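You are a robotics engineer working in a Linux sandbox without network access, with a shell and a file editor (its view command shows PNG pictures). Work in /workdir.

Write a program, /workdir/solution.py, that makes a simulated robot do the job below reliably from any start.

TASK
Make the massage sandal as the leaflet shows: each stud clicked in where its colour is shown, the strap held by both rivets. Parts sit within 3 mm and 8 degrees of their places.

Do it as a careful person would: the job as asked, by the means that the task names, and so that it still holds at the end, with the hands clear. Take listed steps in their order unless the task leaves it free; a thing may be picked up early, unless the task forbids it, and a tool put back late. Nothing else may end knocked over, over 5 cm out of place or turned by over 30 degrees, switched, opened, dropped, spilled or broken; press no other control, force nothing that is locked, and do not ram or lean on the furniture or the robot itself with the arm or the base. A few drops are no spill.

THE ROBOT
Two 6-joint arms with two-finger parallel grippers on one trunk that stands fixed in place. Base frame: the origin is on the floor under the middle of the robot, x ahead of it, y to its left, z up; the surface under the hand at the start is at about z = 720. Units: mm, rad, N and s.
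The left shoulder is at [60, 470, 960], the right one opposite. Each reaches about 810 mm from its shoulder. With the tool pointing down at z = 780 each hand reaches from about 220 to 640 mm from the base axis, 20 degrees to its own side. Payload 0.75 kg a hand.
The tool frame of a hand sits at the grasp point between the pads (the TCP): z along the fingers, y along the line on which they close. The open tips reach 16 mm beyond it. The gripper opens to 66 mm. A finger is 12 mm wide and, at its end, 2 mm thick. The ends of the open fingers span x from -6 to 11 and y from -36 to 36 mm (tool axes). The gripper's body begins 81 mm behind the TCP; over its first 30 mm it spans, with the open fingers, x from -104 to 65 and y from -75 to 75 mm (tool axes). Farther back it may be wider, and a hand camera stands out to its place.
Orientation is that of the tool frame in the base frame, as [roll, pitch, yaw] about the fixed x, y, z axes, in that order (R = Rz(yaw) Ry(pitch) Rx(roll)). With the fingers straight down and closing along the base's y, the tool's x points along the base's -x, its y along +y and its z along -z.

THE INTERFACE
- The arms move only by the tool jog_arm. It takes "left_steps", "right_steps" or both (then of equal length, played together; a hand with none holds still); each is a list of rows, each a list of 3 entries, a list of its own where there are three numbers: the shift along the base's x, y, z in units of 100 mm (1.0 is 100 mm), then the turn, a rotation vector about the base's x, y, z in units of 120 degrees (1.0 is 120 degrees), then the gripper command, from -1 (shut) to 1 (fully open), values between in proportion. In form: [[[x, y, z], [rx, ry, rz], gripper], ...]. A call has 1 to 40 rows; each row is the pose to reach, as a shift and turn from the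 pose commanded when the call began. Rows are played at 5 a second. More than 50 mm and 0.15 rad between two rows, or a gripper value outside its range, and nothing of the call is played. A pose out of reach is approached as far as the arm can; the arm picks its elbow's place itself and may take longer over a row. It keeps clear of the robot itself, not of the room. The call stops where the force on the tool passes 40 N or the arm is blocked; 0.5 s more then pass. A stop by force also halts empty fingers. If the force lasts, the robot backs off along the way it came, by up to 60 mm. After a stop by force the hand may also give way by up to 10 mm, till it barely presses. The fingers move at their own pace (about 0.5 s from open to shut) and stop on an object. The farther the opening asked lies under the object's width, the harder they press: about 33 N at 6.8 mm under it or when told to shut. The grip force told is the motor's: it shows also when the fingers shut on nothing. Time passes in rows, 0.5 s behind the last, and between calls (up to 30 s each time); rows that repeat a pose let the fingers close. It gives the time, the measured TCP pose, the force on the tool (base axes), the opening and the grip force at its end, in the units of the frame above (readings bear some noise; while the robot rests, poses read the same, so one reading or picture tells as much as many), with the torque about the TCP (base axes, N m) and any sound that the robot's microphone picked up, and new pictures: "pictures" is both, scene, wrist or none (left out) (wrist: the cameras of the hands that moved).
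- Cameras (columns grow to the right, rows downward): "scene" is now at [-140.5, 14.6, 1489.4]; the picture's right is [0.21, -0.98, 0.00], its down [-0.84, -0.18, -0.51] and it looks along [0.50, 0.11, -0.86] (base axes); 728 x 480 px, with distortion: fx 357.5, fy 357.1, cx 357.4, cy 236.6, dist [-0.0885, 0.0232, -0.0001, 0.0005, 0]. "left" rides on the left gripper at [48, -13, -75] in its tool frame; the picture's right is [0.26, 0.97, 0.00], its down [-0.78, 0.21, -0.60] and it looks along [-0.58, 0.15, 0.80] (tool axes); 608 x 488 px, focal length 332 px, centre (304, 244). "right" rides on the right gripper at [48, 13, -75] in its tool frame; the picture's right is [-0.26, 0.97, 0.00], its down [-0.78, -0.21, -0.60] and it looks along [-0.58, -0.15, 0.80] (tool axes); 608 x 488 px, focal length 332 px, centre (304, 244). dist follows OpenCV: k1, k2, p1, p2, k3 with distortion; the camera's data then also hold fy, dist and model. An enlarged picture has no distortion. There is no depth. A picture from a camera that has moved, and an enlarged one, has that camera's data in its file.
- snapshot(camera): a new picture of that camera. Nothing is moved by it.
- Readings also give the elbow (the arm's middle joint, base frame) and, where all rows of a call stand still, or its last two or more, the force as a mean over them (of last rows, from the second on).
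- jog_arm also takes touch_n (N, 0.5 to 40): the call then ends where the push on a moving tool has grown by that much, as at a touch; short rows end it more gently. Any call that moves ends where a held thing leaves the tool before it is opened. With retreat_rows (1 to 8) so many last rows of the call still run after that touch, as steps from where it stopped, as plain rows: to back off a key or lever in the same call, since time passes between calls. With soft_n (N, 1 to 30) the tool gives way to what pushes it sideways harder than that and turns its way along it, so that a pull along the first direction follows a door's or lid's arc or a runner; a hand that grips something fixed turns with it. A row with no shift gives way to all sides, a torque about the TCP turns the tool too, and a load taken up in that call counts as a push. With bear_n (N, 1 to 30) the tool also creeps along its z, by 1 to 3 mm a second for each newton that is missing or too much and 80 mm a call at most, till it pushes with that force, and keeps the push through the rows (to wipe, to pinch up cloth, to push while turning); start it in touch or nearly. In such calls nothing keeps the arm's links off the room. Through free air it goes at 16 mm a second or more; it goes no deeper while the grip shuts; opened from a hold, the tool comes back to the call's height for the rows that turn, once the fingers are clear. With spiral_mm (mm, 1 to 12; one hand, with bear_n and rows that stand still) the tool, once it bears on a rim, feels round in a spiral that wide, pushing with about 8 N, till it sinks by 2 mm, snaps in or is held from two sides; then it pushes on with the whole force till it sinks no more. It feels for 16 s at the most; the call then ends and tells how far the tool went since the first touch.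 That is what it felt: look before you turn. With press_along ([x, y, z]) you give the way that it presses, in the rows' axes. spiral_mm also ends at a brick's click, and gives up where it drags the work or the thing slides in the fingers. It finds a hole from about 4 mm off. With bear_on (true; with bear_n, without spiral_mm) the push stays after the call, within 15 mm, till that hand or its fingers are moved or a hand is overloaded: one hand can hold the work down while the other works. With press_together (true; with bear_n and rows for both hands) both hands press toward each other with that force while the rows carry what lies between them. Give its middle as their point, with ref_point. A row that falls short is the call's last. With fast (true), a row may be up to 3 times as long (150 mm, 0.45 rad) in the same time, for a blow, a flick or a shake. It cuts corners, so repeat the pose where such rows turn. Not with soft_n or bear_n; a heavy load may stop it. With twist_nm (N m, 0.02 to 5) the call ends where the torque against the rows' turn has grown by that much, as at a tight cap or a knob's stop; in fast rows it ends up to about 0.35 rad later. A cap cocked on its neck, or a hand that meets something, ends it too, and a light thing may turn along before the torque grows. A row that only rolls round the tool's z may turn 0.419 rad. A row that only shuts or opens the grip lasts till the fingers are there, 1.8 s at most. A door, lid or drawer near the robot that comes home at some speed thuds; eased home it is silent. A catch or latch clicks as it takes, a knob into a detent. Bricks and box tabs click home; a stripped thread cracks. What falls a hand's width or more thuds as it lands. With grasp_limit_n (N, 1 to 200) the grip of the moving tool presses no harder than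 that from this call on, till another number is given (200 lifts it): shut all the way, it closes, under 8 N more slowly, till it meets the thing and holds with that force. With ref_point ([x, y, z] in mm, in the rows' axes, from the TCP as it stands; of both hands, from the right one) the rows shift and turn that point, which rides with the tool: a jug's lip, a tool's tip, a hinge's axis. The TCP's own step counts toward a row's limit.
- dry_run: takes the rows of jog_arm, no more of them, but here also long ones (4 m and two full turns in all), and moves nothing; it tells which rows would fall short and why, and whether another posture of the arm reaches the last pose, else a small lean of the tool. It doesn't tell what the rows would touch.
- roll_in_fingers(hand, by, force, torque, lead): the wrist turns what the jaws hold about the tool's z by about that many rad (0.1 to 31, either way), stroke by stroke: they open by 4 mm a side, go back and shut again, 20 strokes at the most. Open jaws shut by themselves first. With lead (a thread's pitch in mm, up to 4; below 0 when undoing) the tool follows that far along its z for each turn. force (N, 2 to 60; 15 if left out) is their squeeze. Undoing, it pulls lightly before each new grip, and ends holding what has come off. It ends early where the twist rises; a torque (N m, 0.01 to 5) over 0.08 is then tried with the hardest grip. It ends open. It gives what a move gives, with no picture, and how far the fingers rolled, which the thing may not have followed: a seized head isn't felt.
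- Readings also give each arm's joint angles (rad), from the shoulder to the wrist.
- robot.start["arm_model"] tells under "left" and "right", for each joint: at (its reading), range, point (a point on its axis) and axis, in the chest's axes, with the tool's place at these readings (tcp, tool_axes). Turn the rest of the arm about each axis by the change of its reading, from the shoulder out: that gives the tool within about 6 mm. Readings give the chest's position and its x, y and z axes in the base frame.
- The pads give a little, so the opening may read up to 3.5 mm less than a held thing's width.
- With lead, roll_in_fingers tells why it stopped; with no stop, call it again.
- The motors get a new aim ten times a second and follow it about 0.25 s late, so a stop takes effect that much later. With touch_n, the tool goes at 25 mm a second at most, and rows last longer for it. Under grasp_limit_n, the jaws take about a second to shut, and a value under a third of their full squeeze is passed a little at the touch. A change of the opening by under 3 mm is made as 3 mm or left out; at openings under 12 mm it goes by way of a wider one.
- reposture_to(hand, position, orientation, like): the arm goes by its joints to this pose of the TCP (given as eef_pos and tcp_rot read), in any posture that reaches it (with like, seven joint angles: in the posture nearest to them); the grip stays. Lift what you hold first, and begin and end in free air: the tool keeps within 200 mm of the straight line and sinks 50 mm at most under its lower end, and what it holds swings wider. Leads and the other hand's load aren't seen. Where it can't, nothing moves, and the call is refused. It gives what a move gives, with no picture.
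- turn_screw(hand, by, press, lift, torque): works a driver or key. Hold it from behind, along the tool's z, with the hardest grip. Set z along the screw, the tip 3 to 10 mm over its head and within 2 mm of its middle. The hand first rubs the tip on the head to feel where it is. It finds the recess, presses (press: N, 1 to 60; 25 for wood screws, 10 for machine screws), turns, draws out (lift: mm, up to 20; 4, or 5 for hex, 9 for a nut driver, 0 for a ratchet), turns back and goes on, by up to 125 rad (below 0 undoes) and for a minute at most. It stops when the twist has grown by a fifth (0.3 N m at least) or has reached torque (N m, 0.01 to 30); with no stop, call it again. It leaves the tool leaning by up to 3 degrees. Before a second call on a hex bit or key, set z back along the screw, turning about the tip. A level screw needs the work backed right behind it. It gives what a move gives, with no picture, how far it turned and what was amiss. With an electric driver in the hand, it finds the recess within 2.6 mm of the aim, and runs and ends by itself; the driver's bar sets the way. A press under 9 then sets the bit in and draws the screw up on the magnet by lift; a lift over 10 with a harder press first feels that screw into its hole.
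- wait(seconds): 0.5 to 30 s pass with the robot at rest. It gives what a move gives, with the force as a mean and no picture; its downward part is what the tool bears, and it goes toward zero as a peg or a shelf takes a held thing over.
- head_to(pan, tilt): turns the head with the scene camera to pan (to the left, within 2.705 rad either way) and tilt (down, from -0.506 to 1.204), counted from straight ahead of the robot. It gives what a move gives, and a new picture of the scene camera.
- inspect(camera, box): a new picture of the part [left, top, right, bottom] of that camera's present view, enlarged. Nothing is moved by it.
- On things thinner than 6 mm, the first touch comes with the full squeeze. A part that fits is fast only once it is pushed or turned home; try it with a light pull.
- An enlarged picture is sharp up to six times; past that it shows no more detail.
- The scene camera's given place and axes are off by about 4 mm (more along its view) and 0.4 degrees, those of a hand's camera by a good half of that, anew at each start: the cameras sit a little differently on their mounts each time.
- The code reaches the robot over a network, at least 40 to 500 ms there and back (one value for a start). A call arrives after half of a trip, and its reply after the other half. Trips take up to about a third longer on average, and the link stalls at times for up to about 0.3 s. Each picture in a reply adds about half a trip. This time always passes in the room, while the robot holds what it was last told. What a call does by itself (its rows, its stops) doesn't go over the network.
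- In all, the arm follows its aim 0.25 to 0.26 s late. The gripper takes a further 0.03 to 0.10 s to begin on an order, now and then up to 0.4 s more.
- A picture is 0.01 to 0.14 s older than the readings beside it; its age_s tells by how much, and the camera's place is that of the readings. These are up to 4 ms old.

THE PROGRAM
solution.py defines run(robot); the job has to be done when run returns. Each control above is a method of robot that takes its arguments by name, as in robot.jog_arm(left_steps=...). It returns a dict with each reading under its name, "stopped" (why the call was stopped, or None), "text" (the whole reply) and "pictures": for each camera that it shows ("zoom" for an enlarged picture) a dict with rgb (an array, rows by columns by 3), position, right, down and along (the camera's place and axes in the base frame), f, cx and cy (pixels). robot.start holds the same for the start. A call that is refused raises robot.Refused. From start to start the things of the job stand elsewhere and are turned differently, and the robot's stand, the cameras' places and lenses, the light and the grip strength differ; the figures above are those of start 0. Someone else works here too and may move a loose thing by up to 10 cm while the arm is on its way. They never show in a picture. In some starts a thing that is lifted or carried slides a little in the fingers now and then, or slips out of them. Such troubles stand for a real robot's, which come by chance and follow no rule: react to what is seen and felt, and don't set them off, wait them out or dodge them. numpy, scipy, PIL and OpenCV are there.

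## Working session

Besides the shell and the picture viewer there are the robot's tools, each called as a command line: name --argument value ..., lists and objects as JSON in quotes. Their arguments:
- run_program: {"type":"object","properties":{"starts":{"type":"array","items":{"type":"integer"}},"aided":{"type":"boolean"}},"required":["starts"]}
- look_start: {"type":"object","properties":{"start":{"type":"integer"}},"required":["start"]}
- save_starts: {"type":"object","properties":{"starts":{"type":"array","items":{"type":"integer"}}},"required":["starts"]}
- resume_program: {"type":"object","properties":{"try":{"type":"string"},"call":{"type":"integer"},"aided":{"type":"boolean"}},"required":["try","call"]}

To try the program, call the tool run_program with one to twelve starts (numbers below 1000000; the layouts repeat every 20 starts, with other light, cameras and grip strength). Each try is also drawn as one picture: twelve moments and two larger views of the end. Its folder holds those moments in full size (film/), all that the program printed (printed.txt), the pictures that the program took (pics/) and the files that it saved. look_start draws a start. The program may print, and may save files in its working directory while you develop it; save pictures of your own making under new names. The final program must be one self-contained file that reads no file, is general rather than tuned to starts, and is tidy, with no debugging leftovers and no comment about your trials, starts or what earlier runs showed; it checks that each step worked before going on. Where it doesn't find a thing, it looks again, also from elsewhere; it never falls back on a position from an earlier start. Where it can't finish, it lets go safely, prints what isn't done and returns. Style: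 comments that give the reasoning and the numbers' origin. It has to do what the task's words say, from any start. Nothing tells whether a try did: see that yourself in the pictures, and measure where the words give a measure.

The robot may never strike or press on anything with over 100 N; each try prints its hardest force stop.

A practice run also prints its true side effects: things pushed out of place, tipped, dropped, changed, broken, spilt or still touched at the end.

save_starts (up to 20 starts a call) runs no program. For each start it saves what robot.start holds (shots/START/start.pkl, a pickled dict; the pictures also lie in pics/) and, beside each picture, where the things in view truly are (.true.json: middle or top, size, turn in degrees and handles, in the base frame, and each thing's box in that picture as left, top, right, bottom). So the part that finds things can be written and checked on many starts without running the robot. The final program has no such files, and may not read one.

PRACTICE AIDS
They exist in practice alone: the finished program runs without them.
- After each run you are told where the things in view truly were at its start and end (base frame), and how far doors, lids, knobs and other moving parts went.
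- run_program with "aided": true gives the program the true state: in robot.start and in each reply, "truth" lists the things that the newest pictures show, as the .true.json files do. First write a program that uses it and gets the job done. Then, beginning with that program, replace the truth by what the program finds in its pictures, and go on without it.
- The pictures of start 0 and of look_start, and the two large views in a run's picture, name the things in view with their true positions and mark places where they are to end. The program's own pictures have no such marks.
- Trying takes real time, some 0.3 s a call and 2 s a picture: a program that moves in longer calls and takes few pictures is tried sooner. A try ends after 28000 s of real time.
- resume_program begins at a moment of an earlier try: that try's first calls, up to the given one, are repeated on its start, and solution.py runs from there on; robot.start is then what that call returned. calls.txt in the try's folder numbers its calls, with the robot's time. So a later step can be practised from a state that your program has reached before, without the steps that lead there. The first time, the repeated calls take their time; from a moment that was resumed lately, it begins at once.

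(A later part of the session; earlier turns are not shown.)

```bash
cd /workdir; cat src/g_main.py src/z_dev.py exp/full.py exp/early.py
```

```text
# ---------------------------------------------------------------- the job
# Thirteen parts, each laid down anew once or twice on the way, take about 40 steps.
MOST_STEPS, MOST_FAILURES = 90, 12
PANS = (0.0, 0.2, -0.2)


class Job(Hands):
    """Does the leaflet's steps in their order, and looks at the kit anew before each move."""

    def __init__(self, robot):
        super().__init__(robot)
        self.tows = 0

    def work(self):
        idle = 0
        for _ in range(MOST_STEPS):
            checkpoint(self)  #DEV
            if self.is_done() and self.attempt(self.look) and self.is_done():
                break
            clicked, worked = len(self.world.clicked), self.attempt(self.step)
            idle = 0 if len(self.world.clicked) > clicked else idle + 1
            # Steps that work and yet lead to no click for long go round in a circle.
            if worked and idle < 6:
                self.failures = 0
                continue
            self.failures += 1
            for arm in self.arms:
                self.attempt(self.retreat, arm)
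            if self.failures > MOST_FAILURES:
                break
        for arm in self.arms:
            if arm.kind and not self.attempt(self.put_down, arm):
                self.attempt(self.set_down_here, arm)
            self.attempt(self.park, arm)
        self.report()

    @staticmethod
    def attempt(action, *arguments):
        """Whether an action worked. A picture that shows nothing can also leave a fit without data."""
        try:
            action(*arguments)
        except (Failed, ValueError, IndexError, cv2.error) as failure:
            print('Did not work:', failure)
            log('FAILED', failure if isinstance(failure, Failed) else traceback.format_exc())  #DEV
            return False
        return True

    def is_done(self):
        return self.world.clicked == {*STUDS, *RIVETS}

    def report(self):
        world = self.world
        missing = collections.Counter(KINDS[k] for k in (*STUDS, *RIVETS) if k not in world.clicked)
        left = ['%d %s part(s) not clicked in' % (count, kind) for kind, count in missing.items()]
        left += ['a %s part was pressed hard but did not click' % KINDS[k] for k in self.silent & world.clicked]
        left += ['the strap is not on the sole'] * (not world.strap_seated)
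        print('Not done: ' + '; '.join(left) if left else 'Done: ten studs and both rivets have clicked in.')
        log('END', left)  #DEV

    def look(self):
        for arm in self.arms:
            self.park(arm)
            for _ in range(3):
                if arm.calibrated or arm.calibrate():
                    break
                # Its fingers may show better against another ground.
                arm.line(arm.pose()[0] + (40, -60 * arm.side, 0))
            arm.calibrated = True
            self.park(arm)
        # When things keep going wrong, the head looks from another side.
        self.world.aim_head(PANS[self.failures // 2 % 3])
        self.world.survey()

    def step(self):
        """Does the next thing to do."""
        world = self.world
        self.look()
        loaded = [arm for arm in self.arms if arm.kind]
        if loaded:
            self.use(loaded[0])
        elif self.strap_in_the_way() and within(world.on_sole(SOLE_EDGE), world.strap[0] + world.strap[1] @ STRAP_MIDDLE) > -20:
            self.fetch_strap()
        elif world.filled - world.clicked:
            self.press_home(min(world.filled - world.clicked))
        elif world.clicked and self.tows < 5 and self.improve_sole():
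            return
        elif not world.studs_in():
            self.fetch(('red', 'yellow', 'blue'))
        elif not world.strap_seated:
            self.fetch_strap()
        else:
            self.fetch(('brass',))

    def strap_in_the_way(self):
        """Whether it is loose on the board."""
        world = self.world
        return (world.strap is not None and not world.strap_seated
                and abs((world.strap[0] - world.board[0]) @ world.board[1][:, 1]) < BOARD_HALF[1])

    def fetch_strap(self):
        """Picks the strap: for the sole once the studs are in, and else to set it aside."""
        planner, strap, cost = self.planner('strap'), self.world.strap, np.inf
        if strap is None:
            raise Failed('the strap is not in sight')
        if self.world.studs_in():
            cost, arm, hold = planner.strap_grasp(strap, False)
        if cost == np.inf:
            cost, arm, hold = planner.strap_grasp(strap, True)
        if cost == np.inf:
            raise Failed('the strap is out of reach')
        log('PICK STRAP', arm.name, cost, hold.load[1][2], hold.width)  #DEV
        self.pick_strap(arm, hold)
        self.use(arm)

    def best_tow(self, *without):
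        """The gain of the best way to tow the sole, and its hole, grasp and pulls."""
        world, plans = self.world, []
        heights = world.heights(('sole', *without))
        for k in world.clicked & set(STUDS):
            grasps = list(self.planner(k, *without).grasps(world.seated_part(k), TILTS[3:8]))
            for arm in self.arms:
                grasp = cheapest(g for g in grasps if g.arm is arm)
                if grasp.cost < np.inf:
                    gain, pulls = plan_tow(world, self.arms, k, grasp, heights)
                    plans.append((gain - 0.3 * grasp.cost, k, grasp, pulls))
        log('tow?', without, [(round(float(p[0]), 1), p[2].arm.name, p[1]) for p in plans])  #DEV
        return max(plans, key=lambda p: p[0], default=(0,))

    def improve_sole(self):
        """Tows the sole to where both arms reach it well, if that gains enough."""
        world = self.world
        place, yaw = complex(*world.sole[0][:2]), azimuth_of(world.sole[1][:, 0])
        log('sole cost', sole_cost(world, self.arms, np.array([place]), np.array([yaw])))  #DEV
        if world.strap_seated and not self.failures or sole_cost(world, self.arms, np.array([place]), np.array([yaw])) < 2:
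            return False
        gain, *plan = self.best_tow()
        if self.strap_in_the_way() and not world.studs_in() and self.best_tow('strap')[0] > gain + 1.5:
            self.fetch_strap()
        elif gain > 1.5:
            self.tows += 1
            self.tow(*plan)
        else:
            return False
        return True

    def fetch(self, kinds):
        """Picks the part that is best taken next, and uses it."""
        world = self.world
        unknown = [part for part in world.parts if part.axis is None and part.failures < 2 + self.failures]
        for part in sorted(unknown, key=lambda part: part.middle[1]):
            try:
                self.examine(part)
            except Failed as failure:
                log('FAILED', failure)  #DEV
                part.failures += 1
        if world.filled - world.clicked:
            return
        options = []
        for part in world.parts:
            if part.kind in kinds and part.axis is not None and world.open_holes(part.kind):
                planner = self.planner(part)
                grasp = planner.direct(part)
                if grasp.cost > 8 and (world.clicked or self.failures):
                    relay = planner.relay(part)
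                    grasp = cheapest([grasp, relay._replace(cost=relay.cost + 3)])
                # A hand that leans far needs room, so such parts go in while the sole is empty.
                options.append((grasp.cost - 5 * (bool(world.clicked) and part.axis[2] > -0.9), part, grasp))
        log('options', [(o[1].kind[:2], round(float(o[0]), 1)) for o in options])  #DEV
        cost, part, grasp = cheapest(options, (np.inf, None, None))
        if (cost > 14 or self.failures > 2) and self.strap_in_the_way() and (world.clicked or cost == np.inf):
            return self.fetch_strap()
        world.stranded = cost == np.inf
        if world.stranded:
            world.parts = []        # one may have been taken for something else, so all are examined anew
            raise Failed('no part that is still needed can be taken')
        log('PICK', grasp.arm.name, part.kind, part.centre, part.axis, 'tool', grasp.axes[:, 2], 'angle', np.degrees(hold_angle(grasp.axes, part.axis)), 'width', grasp.width, grasp.opening)  #DEV
        self.pick(part, grasp)
        self.use(grasp.arm)

    def use(self, arm):
        """Sets what the hand holds in its place, or else puts it down so that it can be taken better."""
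        world, planner = self.world, self.planner(arm.kind)
        arm.tries += 1
        if arm.tries < 4 and arm.kind == 'strap':
            if world.studs_in() and arm.width > 30 and planner.strap_cost(arm, world.sole, arm.load) < np.inf:
                return self.seat_strap(arm)
        elif arm.tries < 4 and held_to_set_in(arm) and (arm.kind != 'brass' or world.strap_seated):
            # A stem has play for 3 degrees in its hole, which helps at the edge of the arm's reach.
            for slant in (0, 0.06, -0.06):
                cost, k, azimuth = planner.setting(arm, arm.kind, hold_angle(np.eye(3), arm.load[1][:, 2]) + slant)
                log('USE', arm.kind, np.degrees(hold_angle(np.eye(3), arm.load[1][:, 2])), cost, k, azimuth)  #DEV
                if cost < np.inf:
                    return self.set_in(arm, k, azimuth, slant)
        self.put_down(arm)

    def put_down(self, arm):
        if arm.kind == 'strap':
            cost, pose = self.planner('strap').strap_aside(arm, arm.load)
        else:
            cost, *pose = self.planner().laying(arm, arm.kind, arm.load[0], arm.load[1][:, 2], arm.width + 10, self.picked)
        if cost == np.inf:
            raise Failed('there is no place for the %s' % arm.kind)
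        log('LAY', arm.kind, cost, pose[0], pose[1] @ arm.load[1][:, 2], pose[1][:, 2])  #DEV
        self.put_strap(arm, pose) if arm.kind == 'strap' else self.lay(arm, *pose)


def run(robot):
    Job(robot).work()


# ---- development only
import pickle, time, json, traceback
LOG = open('log.txt', 'w')
JLOG = open('joints.txt', 'w')
def fmt(x):
    if isinstance(x, np.ndarray): return np.round(x.astype(float), 1 if np.abs(x).max(initial=0) > 3 else 2).tolist()
    if isinstance(x, (float, np.floating)): return round(float(x), 2)
    return x
def log(*a): print(*[fmt(x) for x in a], file=LOG, flush=True)
COUNT = [0]
def dump(tag, view, hulls=(), dots=()):
    COUNT[0] += 1
    im = np.ascontiguousarray(view.rgb[..., ::-1].astype(np.uint8))
    for p in hulls:
        if view.depth(p).min() > 5: cv2.polylines(im, [np.int32(Hull(view, p).corners * 16)], True, (255, 255, 255), 1, cv2.LINE_AA, 4)
    for d in dots: cv2.circle(im, tuple(np.int32(np.array(d[:2]) * 16).tolist()), int(16 * (d[2] if len(d) > 2 else 1.5)), (255, 0, 255), 1, cv2.LINE_AA, 4)
    for es, gs in getattr(view, 'traced', {}).values():
        for e, g in zip(es, gs): cv2.circle(im, tuple(np.int32(e * 16).tolist()), 16, (0, 255, 0) if g else (0, 0, 255), -1, cv2.LINE_AA, 4)
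    cv2.putText(im, '%d %s' % (COUNT[0], tag), (4, 16), 0, .55, (0, 255, 255), 1, cv2.LINE_AA)
    cv2.imwrite('d%03d_%s.jpg' % (COUNT[0], tag.split()[0]), im); log('    d%d' % COUNT[0], tag)
def state(arm, tag):
    r = arm.link.last; P, R = arm.pose()
    txt = [l for l in r.get('text', '').split('\n') if l and not l.startswith(('left', 'right', 'chest', 'head', 't:', 'the right tool went', 'the left tool went', 'stops so far'))]
    log('  [%s]' % tag, r['t'], P, 'F', arm.read('force'), 'w', arm.read('grip_width'), (r.get('stopped') or '')[:90], ' | '.join(txt)[:120])
def truth(link, name, near):
    T = [t for t in link.last.get('truth', []) if name in t['name']]
    if T:
        t = min(T, key=lambda t: norm(np.array(t['centre']) - near)); return t['centre'], t['yaw'], t['tilt']
def freeze(x):
    if isinstance(x, (Link, Arm)) and freeze.depth > 0: return ('REF', getattr(x, 'name', 'link'))
    if isinstance(x, View): return ('OBJ', 'View', {k: v for k, v in x.__dict__.items() if k in ('f', 'centre', 'size', 'origin', 'axes')})
    if type(x).__module__ == Part.__module__ and hasattr(x, '__dict__'):
        freeze.depth += 1; d = {k: freeze(v) for k, v in x.__dict__.items()}; freeze.depth -= 1
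        return ('OBJ', type(x).__name__, d)
    return [freeze(v) for v in x] if isinstance(x, list) else x
freeze.depth = 0
def thaw(x, refs):
    if isinstance(x, tuple) and len(x) and isinstance(x[0], str) and x[0] == 'REF': return refs[x[1]]
    if isinstance(x, tuple) and len(x) and isinstance(x[0], str) and x[0] == 'OBJ':
        o = object.__new__(globals()[x[1]]); o.__dict__.update({k: thaw(v, refs) for k, v in x[2].items()}); return o
    return [thaw(v, refs) for v in x] if isinstance(x, list) else x
CALLS = [0]
def checkpoint(job):
    last = {k: v for k, v in job.link.last.items() if k not in ('pictures', 'truth')}
    pickle.dump((CALLS[0], last, job.link.clicks, freeze(job), [freeze(a) for a in job.arms]), open('ck%d.pkl' % CALLS[0], 'wb'))
    log('--- step at call', CALLS[0], 't', job.link.last['t'], 'cpu', time.process_time())
RESUME = None
def restored(robot):
    import base64
    CALLS[0], last, clicks, j, arms = pickle.loads(base64.b64decode(RESUME))
    robot.start = {**last, **robot.start}
    job = Job(robot); job.link.clicks = clicks
    refs = {'link': job.link, **{a.name: a for a in job.arms}}
    for a, f in zip(job.arms, arms): a.__dict__.update(thaw(f, refs).__dict__)
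    old = thaw(j, refs).__dict__; job.world.__dict__.update(old.pop('world').__dict__); job.__dict__.update(old)
    parts, job.world.parts = job.world.parts, []
    for p in parts:
        q = Part(p.kind, p.middle, p.ray, p.level); q.__dict__.update(p.__dict__); job.world.parts.append(q)
    return job

def run(robot):
    job = restored(robot) if RESUME else Job(robot)
    try: job.work()
    except Exception: log('CRASH', traceback.format_exc())
MOST_STEPS = 60
MOST_STEPS = 16
MOST_FAILURES = 4
World.studs_in = lambda self: len(self.clicked) >= 1
Job.is_done = lambda self: set(RIVETS) <= self.world.clicked
```

```bash
cd /workdir; cat src/e_plan.py
```

```text
# ---------------------------------------------------------------- planning
HOVER = 45.0


class Ground:
    """What the hand must keep clear of: the chart of heights, grown sideways by margins."""

    MARGINS = (0, 2, 4, 8, 16)

    def __init__(self, heights, doubt):
        self.doubt, self.random = doubt, np.random.default_rng(doubt)
        self.charts = np.array([cv2.dilate(heights, cv2.getStructuringElement(cv2.MORPH_ELLIPSE, (m + 1, m + 1)))
                                for m in self.MARGINS])

    def gap(self, points, margin=4):
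        return points[..., 2] - self.charts[(margin, *Chart.index(points))]

    def tightness(self, arm, position, axes, opening):
        """0 if the hand has room to spare, 2 if it is tight, 6 if it may graze, else infinite.

        The tips may all but touch. Farther up, allowance is made for a hand that truly is
        2 or 3 mm lower and turned by 2 or 3 degrees."""
        points, far = hand_points(arm.side, round(opening))
        points, margin = position + points @ axes.T, (far > 20).astype(int) + (far > 60)
        for more, needed, tightness in ((0, 0.04 * far - 1, np.inf), (1, np.minimum(0.2 * far - 1.5, 2 + 0.035 * far), 6),
                                        (2, np.minimum(0.3 * far - 2, 3 + 0.055 * far), 2)):
            if np.any(self.gap(points, margin + more) < needed):
                return tightness
        return 0

    def cost(self, arm, position, axes, opening, tightest=2, force=5):
        """How awkward it is to come down to this pose, and to bear down there with this force."""
        slack = arm.slack(position, axes)
        if slack > 0:
            slack = min(slack, arm.slack(position + approach(axes) * HOVER, axes))
        if slack > 0 and position[0] < 400:
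            # To bear down, the soft shoulder's aim has to lead by about 0.004 rad a newton.
            slack *= not arm.meets_plinth(arm.joints_for(position, axes) + np.eye(6)[1] * 0.004 * force, 12)
        tightness = self.tightness(arm, position, axes, opening) if slack > 0 else np.inf
        if tightness > tightest:
            return np.inf
        # After failures chance has a say, so that the same way is not tried again and again.
        return 5 * max(0, 1 - slack / 0.35) ** 2 + tightness + min(self.doubt, 3) * self.random.random()

    def hover(self, arm, position, axes, opening):
        """A place over this pose where the hand is safe before its camera has told where it truly is."""
        position = position + approach(axes) * HOVER
        return position + UP * max(0, 14 - self.gap(position + arm.bulk(opening) @ axes.T).min())


def approach(axes):
    """The way to a place from which the hand comes down, for each mm of height.

    From straight above, the camera of a leaning hand would have the goal at its picture's edge."""
    way = UP - axes[:, 2]
    return way / way[2]


def hold_angle(axes, axis):
    """The angle from the fingers to the stem, above 0 toward the camera's side."""
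    return np.arctan2(axes[:, 0] @ axis, axes[:, 2] @ axis)


def hold_point(angle):
    """Where in the tool frame the head's underside should be at this hold angle."""
    axis = np.array([np.sin(angle), 0, np.cos(angle)])
    if abs(angle) > 1.0:        # only to lay it down anew: the head's middle 3.5 mm within the pads
        return TIP - UP * 3.5 + axis * Shape.wall / 2
    # The pads cover the head's side, but end 2.8 mm short of its underside, so that
    # they are clear of the sole when the stud is home.
    share = np.clip(angle / 0.87, -1, 1)
    return TIP + [TIP_HALF * share, 0, 0] + axis * (2.8 + TIP_HALF * (1 - abs(share)) * abs(axis[0]))


def lowest_tip(position, axes):
    """The height of the fingertips' lower corner at this pose of the tool."""
    return position[2] + axes[2] @ TIP - TIP_HALF * abs(axes[2, 0])


def held_to_set_in(arm):
    """Whether the hand holds its part by the head, with the stem free and about ahead."""
    return arm.load[1][2, 2] > 0.45 and abs(arm.load[1][1, 2]) < 0.12 and arm.width > 2 * PIN + 2


# How to grip a part: the tool's axes, the part's origin in the tool frame, the width
# between the pads when they hold it, and their opening before that.
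Grasp = collections.namedtuple('Grasp', 'cost arm axes point width opening', defaults=(None,) * 5)


def cheapest(options, nothing=Grasp(np.inf)):
    """The option whose first entry, its cost, is least."""
    return min(options, key=lambda option: option[0], default=nothing)


# A hold on the strap: its pose in the tool frame, and its width between the pads.
Hold = collections.namedtuple('Hold', 'cost load width')


def arch_hold(side, tilt):
    """The jaws are on the two edges of the arch's top.

    Nearly upright, the hand's camera sees most of both seams, and the studs before and behind."""
    axes = ry(np.arctan(SLOPE)) @ lean(side * np.pi / 2, tilt)
    top = arch(np.mean(BAND), np.array([np.pi / 2]), 2)[0]
    return Hold(4 * abs(tilt - 0.12), ((3, 0, 1) - axes.T @ top, axes.T), np.ptp(BAND))


def foot_hold(v, end, side, tilt):
    """The jaws are across one end of a foot. So a toppled strap can be swung up."""
    axes = lean(np.pi * (end * side > 0), tilt * side)
    return Hold(5, (TIP - UP * 8 - axes.T @ (24 + 27 * end, v, FOOT / 2), axes.T), 2 * FOOT_HALF)


def tool_for(pose, load):
    """The tool's pose at which a thing that is held like load has this pose."""
    axes = pose[1] @ load[1].T
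    return pose[0] - axes @ load[0], axes


STRAP_HOLDS = [arch_hold(side, tilt) for side in (1, -1) for tilt in (-0.3, -0.1, 0.1, 0.3, 0.5)]
RESCUE_HOLDS = ([arch_hold(side, tilt) for side in (1, -1) for tilt in (-0.8, -0.55, 0.8)]
                + [foot_hold(*way) for way in itertools.product((39, -39), (1, -1), (1, -1), (0.65, 0.9, 1.15, 2.0, 2.3))])
AZIMUTHS = np.radians(np.arange(0, 360, 15))
# The hand's body touches the table beyond about -42 and 54 degrees. A stud that lies
# flat is thus picked at one end of this range and set in at the other.
TILTS = np.radians([-40, -30, -20, -10, 0, 10, 20, 30, 40, 50])
HOLD_RANGE = np.radians([-44, 56])


class Planner:
    """Chooses arms, grasps, holes and places by trying all and adding up their awkwardness."""

    def __init__(self, world, arms, without, doubt):
        self.world, self.arms = world, arms
        self.ground = Ground(world.heights(without), doubt)
        self.known = {}

    def feasible(self, centre, grasps, tightest=2, extra=0):
        """Those of these grasps that an arm can reach on a part at this place, each with its whole cost."""
        for grasp, arm in itertools.product(grasps, self.arms):
            if norm((centre - arm.shoulder)[:2]) < 760:
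                cost = self.ground.cost(arm, centre - grasp.axes @ grasp.point, grasp.axes, grasp.opening, tightest)
                if cost < np.inf:
                    yield grasp._replace(cost=grasp.cost + cost + extra, arm=arm)

    def grasps(self, part, tilts=TILTS):
        """All ways to grip a part across its head with level jaws."""
        azimuths = AZIMUTHS if abs(part.axis[2]) > 0.95 else azimuth_of(part.axis) + np.array([0, np.pi])
        width, found = 2 * part.shape.radius, []
        for azimuth, tilt in itertools.product(azimuths, tilts):
            axes = lean(azimuth, tilt)
            point = hold_point(hold_angle(axes, part.axis))
            # On a small head that lies flat, the tips' lower corner meets the board first.
            point -= axes[2] * max(0, part.level - lowest_tip(part.centre - axes @ point, axes))
            found.append(Grasp(0.3 * abs(tilt), None, axes, point, width, width + 13))
        return self.feasible(part.centre, found)

    def cramped_grasps(self, part):
        """Ways to grip a part that lies close to something: by head or stem with the jaws
        rolled about it, askew, or from end to end. They open less, and serve only to lay it elsewhere."""
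        shape, axis = part.shape, part.axis
        azimuths = AZIMUTHS if abs(axis[2]) > 0.95 else azimuth_of(axis) + np.array([0, np.pi])
        holds = [(1 + 4 * abs(roll), turn(axis * roll) @ heading(azimuth + np.pi / 2), along, width)
                 for azimuth in azimuths for roll in (0, 0.2, -0.2, 0.4, -0.4)[:1 if abs(axis[2]) > 0.95 else 5]
                 for along, width in ((-shape.wall / 2, 2 * shape.radius), (0.75 * shape.stem, 2 * PIN))]
        if abs(axis[2]) < 0.5:
            holds += [(2, side * axis, (shape.stem - shape.height) / 2, shape.stem + shape.height) for side in (1, -1)]
            holds += [(1 + 2 * abs(skew), heading(azimuth + np.pi / 2 + skew), -shape.wall / 2,
                       2 * shape.radius * np.cos(skew) + shape.wall * abs(np.sin(skew)))
                      for azimuth in azimuths for skew in (0.3, -0.3, 0.6, -0.6, 0.9, -0.9)]
        found = []
        for (cost, jaws, along, width), tilt, (depth, play) in itertools.product(holds, TILTS, ((3, 10), (2, 6))):
            axes = lean(azimuth_of(jaws) - np.pi / 2, tilt)
            axes = turn_onto(axes[:, 1], jaws) @ axes
            # The fingers widen by 20 degrees; on the stem they must lean away from the head by as much.
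            if along < 0.5 * shape.stem or abs(hold_angle(axes, axis)) > 1.88:
                found.append(Grasp(cost + 0.3 * abs(tilt) + (10 - play) / 2, None, axes,
                                   TIP - UP * depth - axes.T @ axis * along, width, width + play))
        # From afar it may seem some mm nearer to its neighbour than it is.
        away = max(CIRCLE, key=lambda way: self.ground.gap(part.centre + way * 8 + CIRCLE * 14, 0).clip(max=0).sum())
        return [grasp for shift in (0, 4 + min(self.ground.doubt, 4))
                for grasp in self.feasible(part.centre + away * shift, found, 6, 1.5 * shift)]

    def setting(self, arm, kind, angle):
        """The best way to set in a stud that is held at this angle: cost, hole and azimuth."""
        key = arm.name, kind, round(angle, 2)
            world, best = self.world, (np.inf, None, None)
            for k in world.open_holes(kind) if HOLD_RANGE[0] < angle < HOLD_RANGE[1] else ():
                seat = world.on_sole(world.seat(k))
                own, other = (norm((seat - arm.shoulder * (1, s, 1))[:2]) for s in (1, -1))
                # Far holes come first, while no stud stands before them; each arm keeps to
                # its end; and past 15 degrees the camera sees the stem under the head.
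                extra = (0.01 * (world.sole[0][0] + 120 - seat[0]) + 0.003 * (own - other + 400)
                         + 4 * max(0, 0.3 - angle) + 3 * max(0, angle - 0.7))
                if within(world.on_board(rectangle(*np.outer(BOARD_HALF, (-1, 1)))), seat) < 0:
                    extra += 6      # pressing here would tip the sole over the board's edge
                for azimuth in AZIMUTHS:
                    axes = lean(azimuth, angle)
                    cost = self.ground.cost(arm, seat - axes @ hold_point(angle), axes,
                                            2 * SHAPES[kind].radius + 7, force=35)
                    best = cheapest([best, (cost + extra, k, azimuth)])
            self.known[key] = best

    def direct(self, part, tilts=TILTS):
        """The best grasp after which the part can be set in at once. It ends up a little straighter than planned."""
        return cheapest(g._replace(cost=g.cost + self.setting(g.arm, part.kind, 0.94 * hold_angle(g.axes, part.axis))[0])
                        for g in self.grasps(part, tilts))

    def places(self, kind):
        """Free places on the board and ways to lie there that allow a direct grasp, best first."""
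            grid = box(np.arange(-100, 101, 25), np.arange(-275, 276, 25), (BOARD,)).reshape(9, -1, 3)
            costs, parts = np.full((*grid.shape[:2], 12), np.inf), {}
            for cell in np.ndindex(costs.shape):
                spot = self.world.on_board(grid[cell[:2]])
                if self.ground.gap(spot + CIRCLE * 10).min() > -1:
                    parts[cell] = Part(kind, spot, -UP, BOARD).rest(heading(AZIMUTHS[2 * cell[2]]), BOARD)
                    costs[cell] = self.direct(parts[cell], TILTS[[0, -1]]).cost
            # It lands up to 10 mm off and may roll, so the places round should do too, and the edge be far.
            bad = np.pad(np.isinf(costs), 1, constant_values=True)[..., 1:-1] * 1.0
            costs += bad[2:, 1:-1] + bad[:-2, 1:-1] + bad[1:-1, 2:] + bad[1:-1, :-2]
            costs += np.maximum(70 - (BOARD_HALF - np.abs(grid[..., :2])).min(2, keepdims=True), 0) / 30
            self.known[kind] = sorted(((costs[cell], part) for cell, part in parts.items() if costs[cell] < np.inf),
                                      key=lambda option: option[0])
        return self.known[kind]

    def laying(self, arm, kind, point, axis, opening, origin):
        """The best way to lay down a part that is held so and lay like origin: cost and the tool's pose."""
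        leans = []
        for tilt in TILTS:
            along = lean(0, tilt) @ axis
            # Let go from 30 degrees it still falls onto its side, more surely if its stem is the lower end.
            if -0.55 < along[2] < 0.5:
                leans.append((max(-4 * along[2], 8 * along[2]) + 0.3 * abs(tilt), tilt, along))
        best = (np.inf, None, None)
        for extra, tilt, along in sorted(leans, key=lambda option: option[0])[:2]:
            height = BOARD + SHAPES[kind].rest_height(along)
            for later, part in self.places(kind):
                if later + extra > best[0]:
                    break
                axes = lean(azimuth_of(part.axis) - azimuth_of(along), tilt)
                position = np.r_[part.centre[:2], height] - axes @ point
                way = norm(part.centre - origin.centre)
                cost = later + extra + 0.004 * way + 6 * (way < 20 and part.axis @ origin.axis > 0.95)
                best = cheapest([best, (cost + self.ground.cost(arm, position + UP * 2, axes, opening), position, axes)])
        return best

    def relay(self, part):
        """The best grasp after which the part can be laid down better."""
        best = Grasp(np.inf)
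        for grasps in (self.grasps, self.cramped_grasps):
            tried = set()
            for g in sorted(grasps(part), key=lambda g: g.cost):
                axis = g.axes.T @ part.axis
                key = g.arm, g.width, *np.round(axis, 1)
                if key not in tried and g.cost < best.cost:
                    tried.add(key)
                    cost = self.laying(g.arm, part.kind, g.point, axis, g.opening, part)[0]
                    best = cheapest([best, g._replace(cost=g.cost + cost)])
            if best.cost < 11 and not self.ground.doubt:
                break
        return best

    def strap_cost(self, arm, pose, load):
        return self.ground.cost(arm, *tool_for(pose, load), FULL_OPENING, force=20)

    def strap_aside(self, arm, load):
        """The best place to set the strap down out of the way, and take it from later: cost and pose."""
        world, best = self.world, (np.inf, None)
        if 'aside' not in self.known:
            # The table beside the board's ends is bare. It ends 35 mm before the board does.
            spots = world.on_board(box((-65, -25, 15, 60), (-500, -450, -400, 400, 450, 500), (TABLE,)))
            if world.studs_in() or self.ground.doubt > 1:       # on the board it can pass from arm to arm
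                spots = np.r_[spots, world.on_board(box(range(-85, 90, 34), range(-135, 140, 30), (BOARD,)))]
            things = np.array([part.middle for part in world.parts] + [world.sole[0]])
            # From 15 degrees it falls onto its pegs. One that is upside down gets only as far as its edge.
            stances = [(extra, ry(pitch), -min(piece.at(0, ry(pitch))[:, 2].min() for piece in STRAP))
                       for extra, pitch in ((0, 0), (4, 0.25), (4, -0.25), (15, np.pi / 2))]
            self.known['aside'] = sorted((
                (extra + 6 * np.exp(-norm(things - spot) / 90).sum() + 0.003 * norm(spot - world.sole[0]),
                 (spot + UP * lift - rz(yaw) @ axes @ STRAP_MIDDLE * (1, 1, 0), rz(yaw) @ axes))
                for spot in spots if self.ground.gap(spot + CIRCLE * 45).min() > -1
                for yaw in AZIMUTHS[::2] for extra, axes, lift in stances), key=lambda option: option[0])
        for cost, pose in self.known['aside']:
            if cost < best[0]:
                cost += self.strap_cost(arm, pose, load)
            if cost < best[0] and world.studs_in() and pose[1][2, 2] > 0.5:
                cost += min(self.strap_grasp(pose, False)[0], 20)
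            best = cheapest([best, (cost, pose)])
        return best

    def strap_grasp(self, pose, aside):
        """The best hold on the strap, to set it aside or on the sole: cost, arm and hold."""
        best = (np.inf, None, None)
        for hold, arm in itertools.product(STRAP_HOLDS + RESCUE_HOLDS * aside, self.arms):
            cost = hold.cost + self.strap_cost(arm, pose, hold.load)
            if cost < best[0]:
                cost += self.strap_aside(arm, hold.load)[0] if aside else self.strap_cost(arm, self.world.sole, hold.load)
            best = cheapest([best, (cost, arm, hold)])
        return best

    def pressing(self, top):
        """The best way to press on a dome with shut fingers: cost, arm, point of the tool and its axes."""
        found = []
        for arm, azimuth, tilt in itertools.product(self.arms, AZIMUTHS, TILTS[2:]):
            axes, point = lean(azimuth, tilt), TIP + (TIP_HALF * np.clip(tilt / 0.3, -1, 1), 0, 0)
            found.append((self.ground.cost(arm, top - axes @ point, axes, 0, force=45) + 4 * abs(tilt), arm, point, axes))
        return cheapest(found)

    def viewpoint(self, point, distance, arms):
        """An arm and a pose whose camera looks nearly straight down on a point ahead of the fingers."""
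        found = []
        for arm, azimuth, tilt in itertools.product(arms, AZIMUTHS[::2], np.radians([-30, -15, 0, 15, 30])):
            axes = lean(azimuth, tilt)
            position = point - axes[:, 2] * distance
            sight = point - position - axes @ arm.lens.origin
            cost = (self.ground.cost(arm, position, axes, 40) + 3 * angle_between(sight, -UP)
                    + 0.2 * np.abs(arm.joints_for(position, axes) - arm.joints())[3:].max()
                    + 0.004 * norm(point - arm.shoulder))
            found.append((cost, arm, position, axes))
        return cheapest(found)

    def lookout(self, arm, position, axes):
        """A place near this one from which the hand's camera sees enough marks of the sole."""
        rows, found = self.world.marks()[0], []
        marks = self.world.on_sole(rows[:, :3])
        covers = [Hull(arm.lens, points) for points in [finger_hull(side, arm.width) for side in (1, -1)]
                  + [piece.at(*arm.load) for piece in pieces_of(arm.kind)]]
        for shift in np.r_[np.zeros((1, 3)), CIRCLE[::4] * 30, CIRCLE[::3] * 60]:
            place = self.ground.hover(arm, position + shift, axes, arm.width)
            pixels = arm.lens.project((marks - place) @ axes)
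            seen = arm.lens.inside(pixels, 35) & np.all([cover.outside(pixels) > 30 for cover in covers], 0)
            rays = place + axes @ arm.lens.origin - marks
            rays = marks + rays / norm(rays[:, :2])[:, None] * (rows[:, 3] + np.arange(4, 100, 5)[:, None])[..., None]
            seen &= self.ground.gap(rays, 0).min(0) > -3
            if not shift.any() or arm.slack(place, axes) > 0 and not arm.meets_plinth(arm.joints_for(place, axes), 15):
                found.append((norm(shift) / 70 - min(seen.sum(), 4), place))
        return cheapest(found)[1]

    def route(self, arm, goal):
        """Joint angles up to the goal. Where the hand would come near things, the shoulder lifts it."""
        start, points = arm.joints(), arm.bulk(max(arm.opening, arm.read('grip_width')))
        path = np.linspace(start, goal, int(np.abs((goal - start) * (20, 16, 12, 8, 8, 5)).max()) + 2)
        lifts = np.zeros(len(path))
        for k, q in enumerate(path):
            while lifts[k] < 0.8:
                position, axes = arm.forward(q - np.eye(6)[1] * lifts[k])
                if self.ground.gap(position - arm.offset + points @ axes.T).min() > (13 if k in (0, len(path) - 1) else 25):
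                    break
                lifts[k] += 0.02
        numbers = np.arange(len(path))
        path[:, 1] -= (lifts - 0.025 * np.maximum(np.abs(numbers - numbers[:, None]) - 1, 0)).max(1)
        return [*path, goal]


# The sole slides, and a stud spins in its hole. Pulled by a stud, the sole follows like a
# trailer; how readily it turns depends on the radius of gyration of its support (mm).
GYRATION = (60.0, 95.0)


def trail(yaw, lever, step, gyration):
    """The sole's yaw after a short step of the stud at lever. Places are complex numbers here."""
    return yaw + (np.conj(lever * np.exp(1j * yaw)) * step).imag / (gyration ** 2 + abs(lever) ** 2)


def strain(arm, places, pointing):
    """By about how many mm an arm is short of having its tips at these places of the sole, pointing so.

    It counts the reach, the wrist's range, and the plinth, from which the tips of a leaning hand keep 150 mm."""
    line = np.c_[places.real, places.imag, np.full(len(places), SOLE + 5)] - pointing * (HAND + TIP[2]) - arm.shoulder
    reach = norm(line)[:, None]
    rise = UP - line * line[:, 2:] / reach ** 2
    forearm = line / 2 - rise / norm(rise)[:, None] * np.sqrt(np.maximum(FOREARM ** 2 - reach ** 2 / 4, 0))
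    bend = np.arccos((forearm * pointing).sum(1) / norm(forearm))
    return np.max([0 * bend, reach[:, 0] - 588, 200 * (LOWEST[4] + 0.05 - bend), 200 * (bend + 0.05 - HIGHEST[4]),
                   PLINTH_FRONT + 30 + 160 * np.maximum(pointing[..., 0], 0) - places.real], 0)


def sole_cost(world, arms, places, yaws):
    """How badly the sole would lie at each of these poses."""
    holes = places[:, None] + np.exp(1j * yaws)[:, None] * (HOLES[:, 0] + 1j * HOLES[:, 1])
    near, far = np.sort([np.abs(holes - complex(*arm.shoulder[:2])) for arm in arms], 0)
    local = (holes - complex(*world.board[0][:2])) * np.exp(-1j * azimuth_of(world.board[1][:, 0]))
    # A part needs about 38 mm to the sole, here taken as 190 mm between two half circles, to be gripped.
    parts = np.array([complex(*part.middle[:2]) for part in world.parts if part.level < SOLE])
    parts = (parts - places[:, None]) * np.exp(-1j * yaws)[:, None]
    cost = (np.maximum(48 + 38 - np.abs(parts - np.clip(parts.real, -100, 90)), 0) ** 2).sum(1) / 15 ** 2
    # The arch leaves room for a hand with a rivet only on the heel's side, up to 40 degrees
    # outward and 20 inward. The hand leans by 50 or 40 degrees, as it does to pick the rivet.
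    for k in world.open_holes('brass'):
        cost += np.min([strain(arm, holes[:, k], np.c_[np.sin(tilt) * np.c_[np.cos(way), np.sin(way)], 0 * way - np.cos(tilt)])
                        for arm in arms for tilt, skew in ((0.87, 0.7), (0.87, 0.2), (0.87, -0.35), (0.7, 0.35), (0.7, -0.35))
                        for way in [yaws - skew * np.sign(HOLES[k, 1])]], 0) / 2
    # If no part can pass from arm to arm, a hole for it has to come to the arm that reaches it.
    for part in world.parts if world.stranded else ():
        shoulder = min((arm.shoulder for arm in arms), key=lambda shoulder: norm(shoulder - part.middle))
        own = np.abs(holes[:, world.open_holes(part.kind)] - complex(*shoulder[:2]))
        cost += np.maximum(own.min(1, initial=900) - 570, 0) / 10 * (part.kind != 'brass' or world.studs_in())
    # Pointing down, a hand reaches 585 mm from its shoulder; tilted, it reaches about 700.
    return (cost + (np.maximum(near - 530, 0) ** 2).mean(1) / 30 ** 2
            + np.maximum(near.max(1) - 585, 0) ** 2 / 25 ** 2 + (np.maximum(far - 620, 0) ** 2).mean(1) / 70 ** 2
            + (np.maximum(np.abs(local.real) - BOARD_HALF[0] + 15, 0) ** 2).max(1) / 12 ** 2)


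def plan_tow(world, arms, k, grasp, heights, guess=(0, 0, 0)):
    """As many pulls as guessed, on the stud in hole k, that bring the sole to a better pose: gain and pulls.

    Random pulls are played through with the trailer's law; the best breed the next round."""
    random = np.random.default_rng(k)
    blocked = cv2.distanceTransform((heights > BOARD + 3).astype(np.uint8), cv2.DIST_L2, 3)
    free = cv2.distanceTransform((heights <= BOARD + 3).astype(np.uint8), cv2.DIST_L2, 3)
    trouble = np.maximum(14 - (free - blocked) * Chart.cell, 0) ** 2 / 100
    lever = complex(*HOLES[k, :2])
    edge = np.r_[SOLE_EDGE, (SOLE_EDGE + np.roll(SOLE_EDGE, 1, 0)) / 2] @ [1, 1j, 0] - lever

    def outcome(pulls, gyration):
        pin = np.full(len(pulls), complex(*world.on_sole(HOLES[k])[:2]))
        yaw, worst = np.full(len(pulls), azimuth_of(world.sole[1][:, 0])), 0
        for step in np.repeat(pulls.T / 4, 4, 0):
            yaw, pin = trail(yaw, lever, step, gyration), pin + step
            rim = pin[:, None] + edge * np.exp(1j * yaw)[:, None]
            worst = np.maximum(worst, trouble[Chart.index(np.dstack([rim.real, rim.imag]))].max(1)
                               + strain(grasp.arm, pin, grasp.axes[:, 2]) ** 2 / 20)
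        return sole_cost(world, arms, pin - lever * np.exp(1j * yaw), yaw) + 2 * worst + 0.003 * np.abs(pulls).sum(1)

    best = np.outer((1, 0), guess).astype(complex)
    for scatter, count in ((70, 900), (30, 400), (14, 300), (6, 200)):
        noise = random.normal(0, scatter, (count, len(guess), 2)) @ [1, 1j]
        pulls = np.r_[best, best[random.integers(len(best), size=count)] + noise * (random.random(noise.shape) < 0.7)]
        costs = np.mean([outcome(pulls, gyration) for gyration in GYRATION], 0)
        best = pulls[np.argsort(costs)[:12]]
    return outcome(np.zeros((1, 3), complex), GYRATION[0])[0] - costs.min(), best[0]
```

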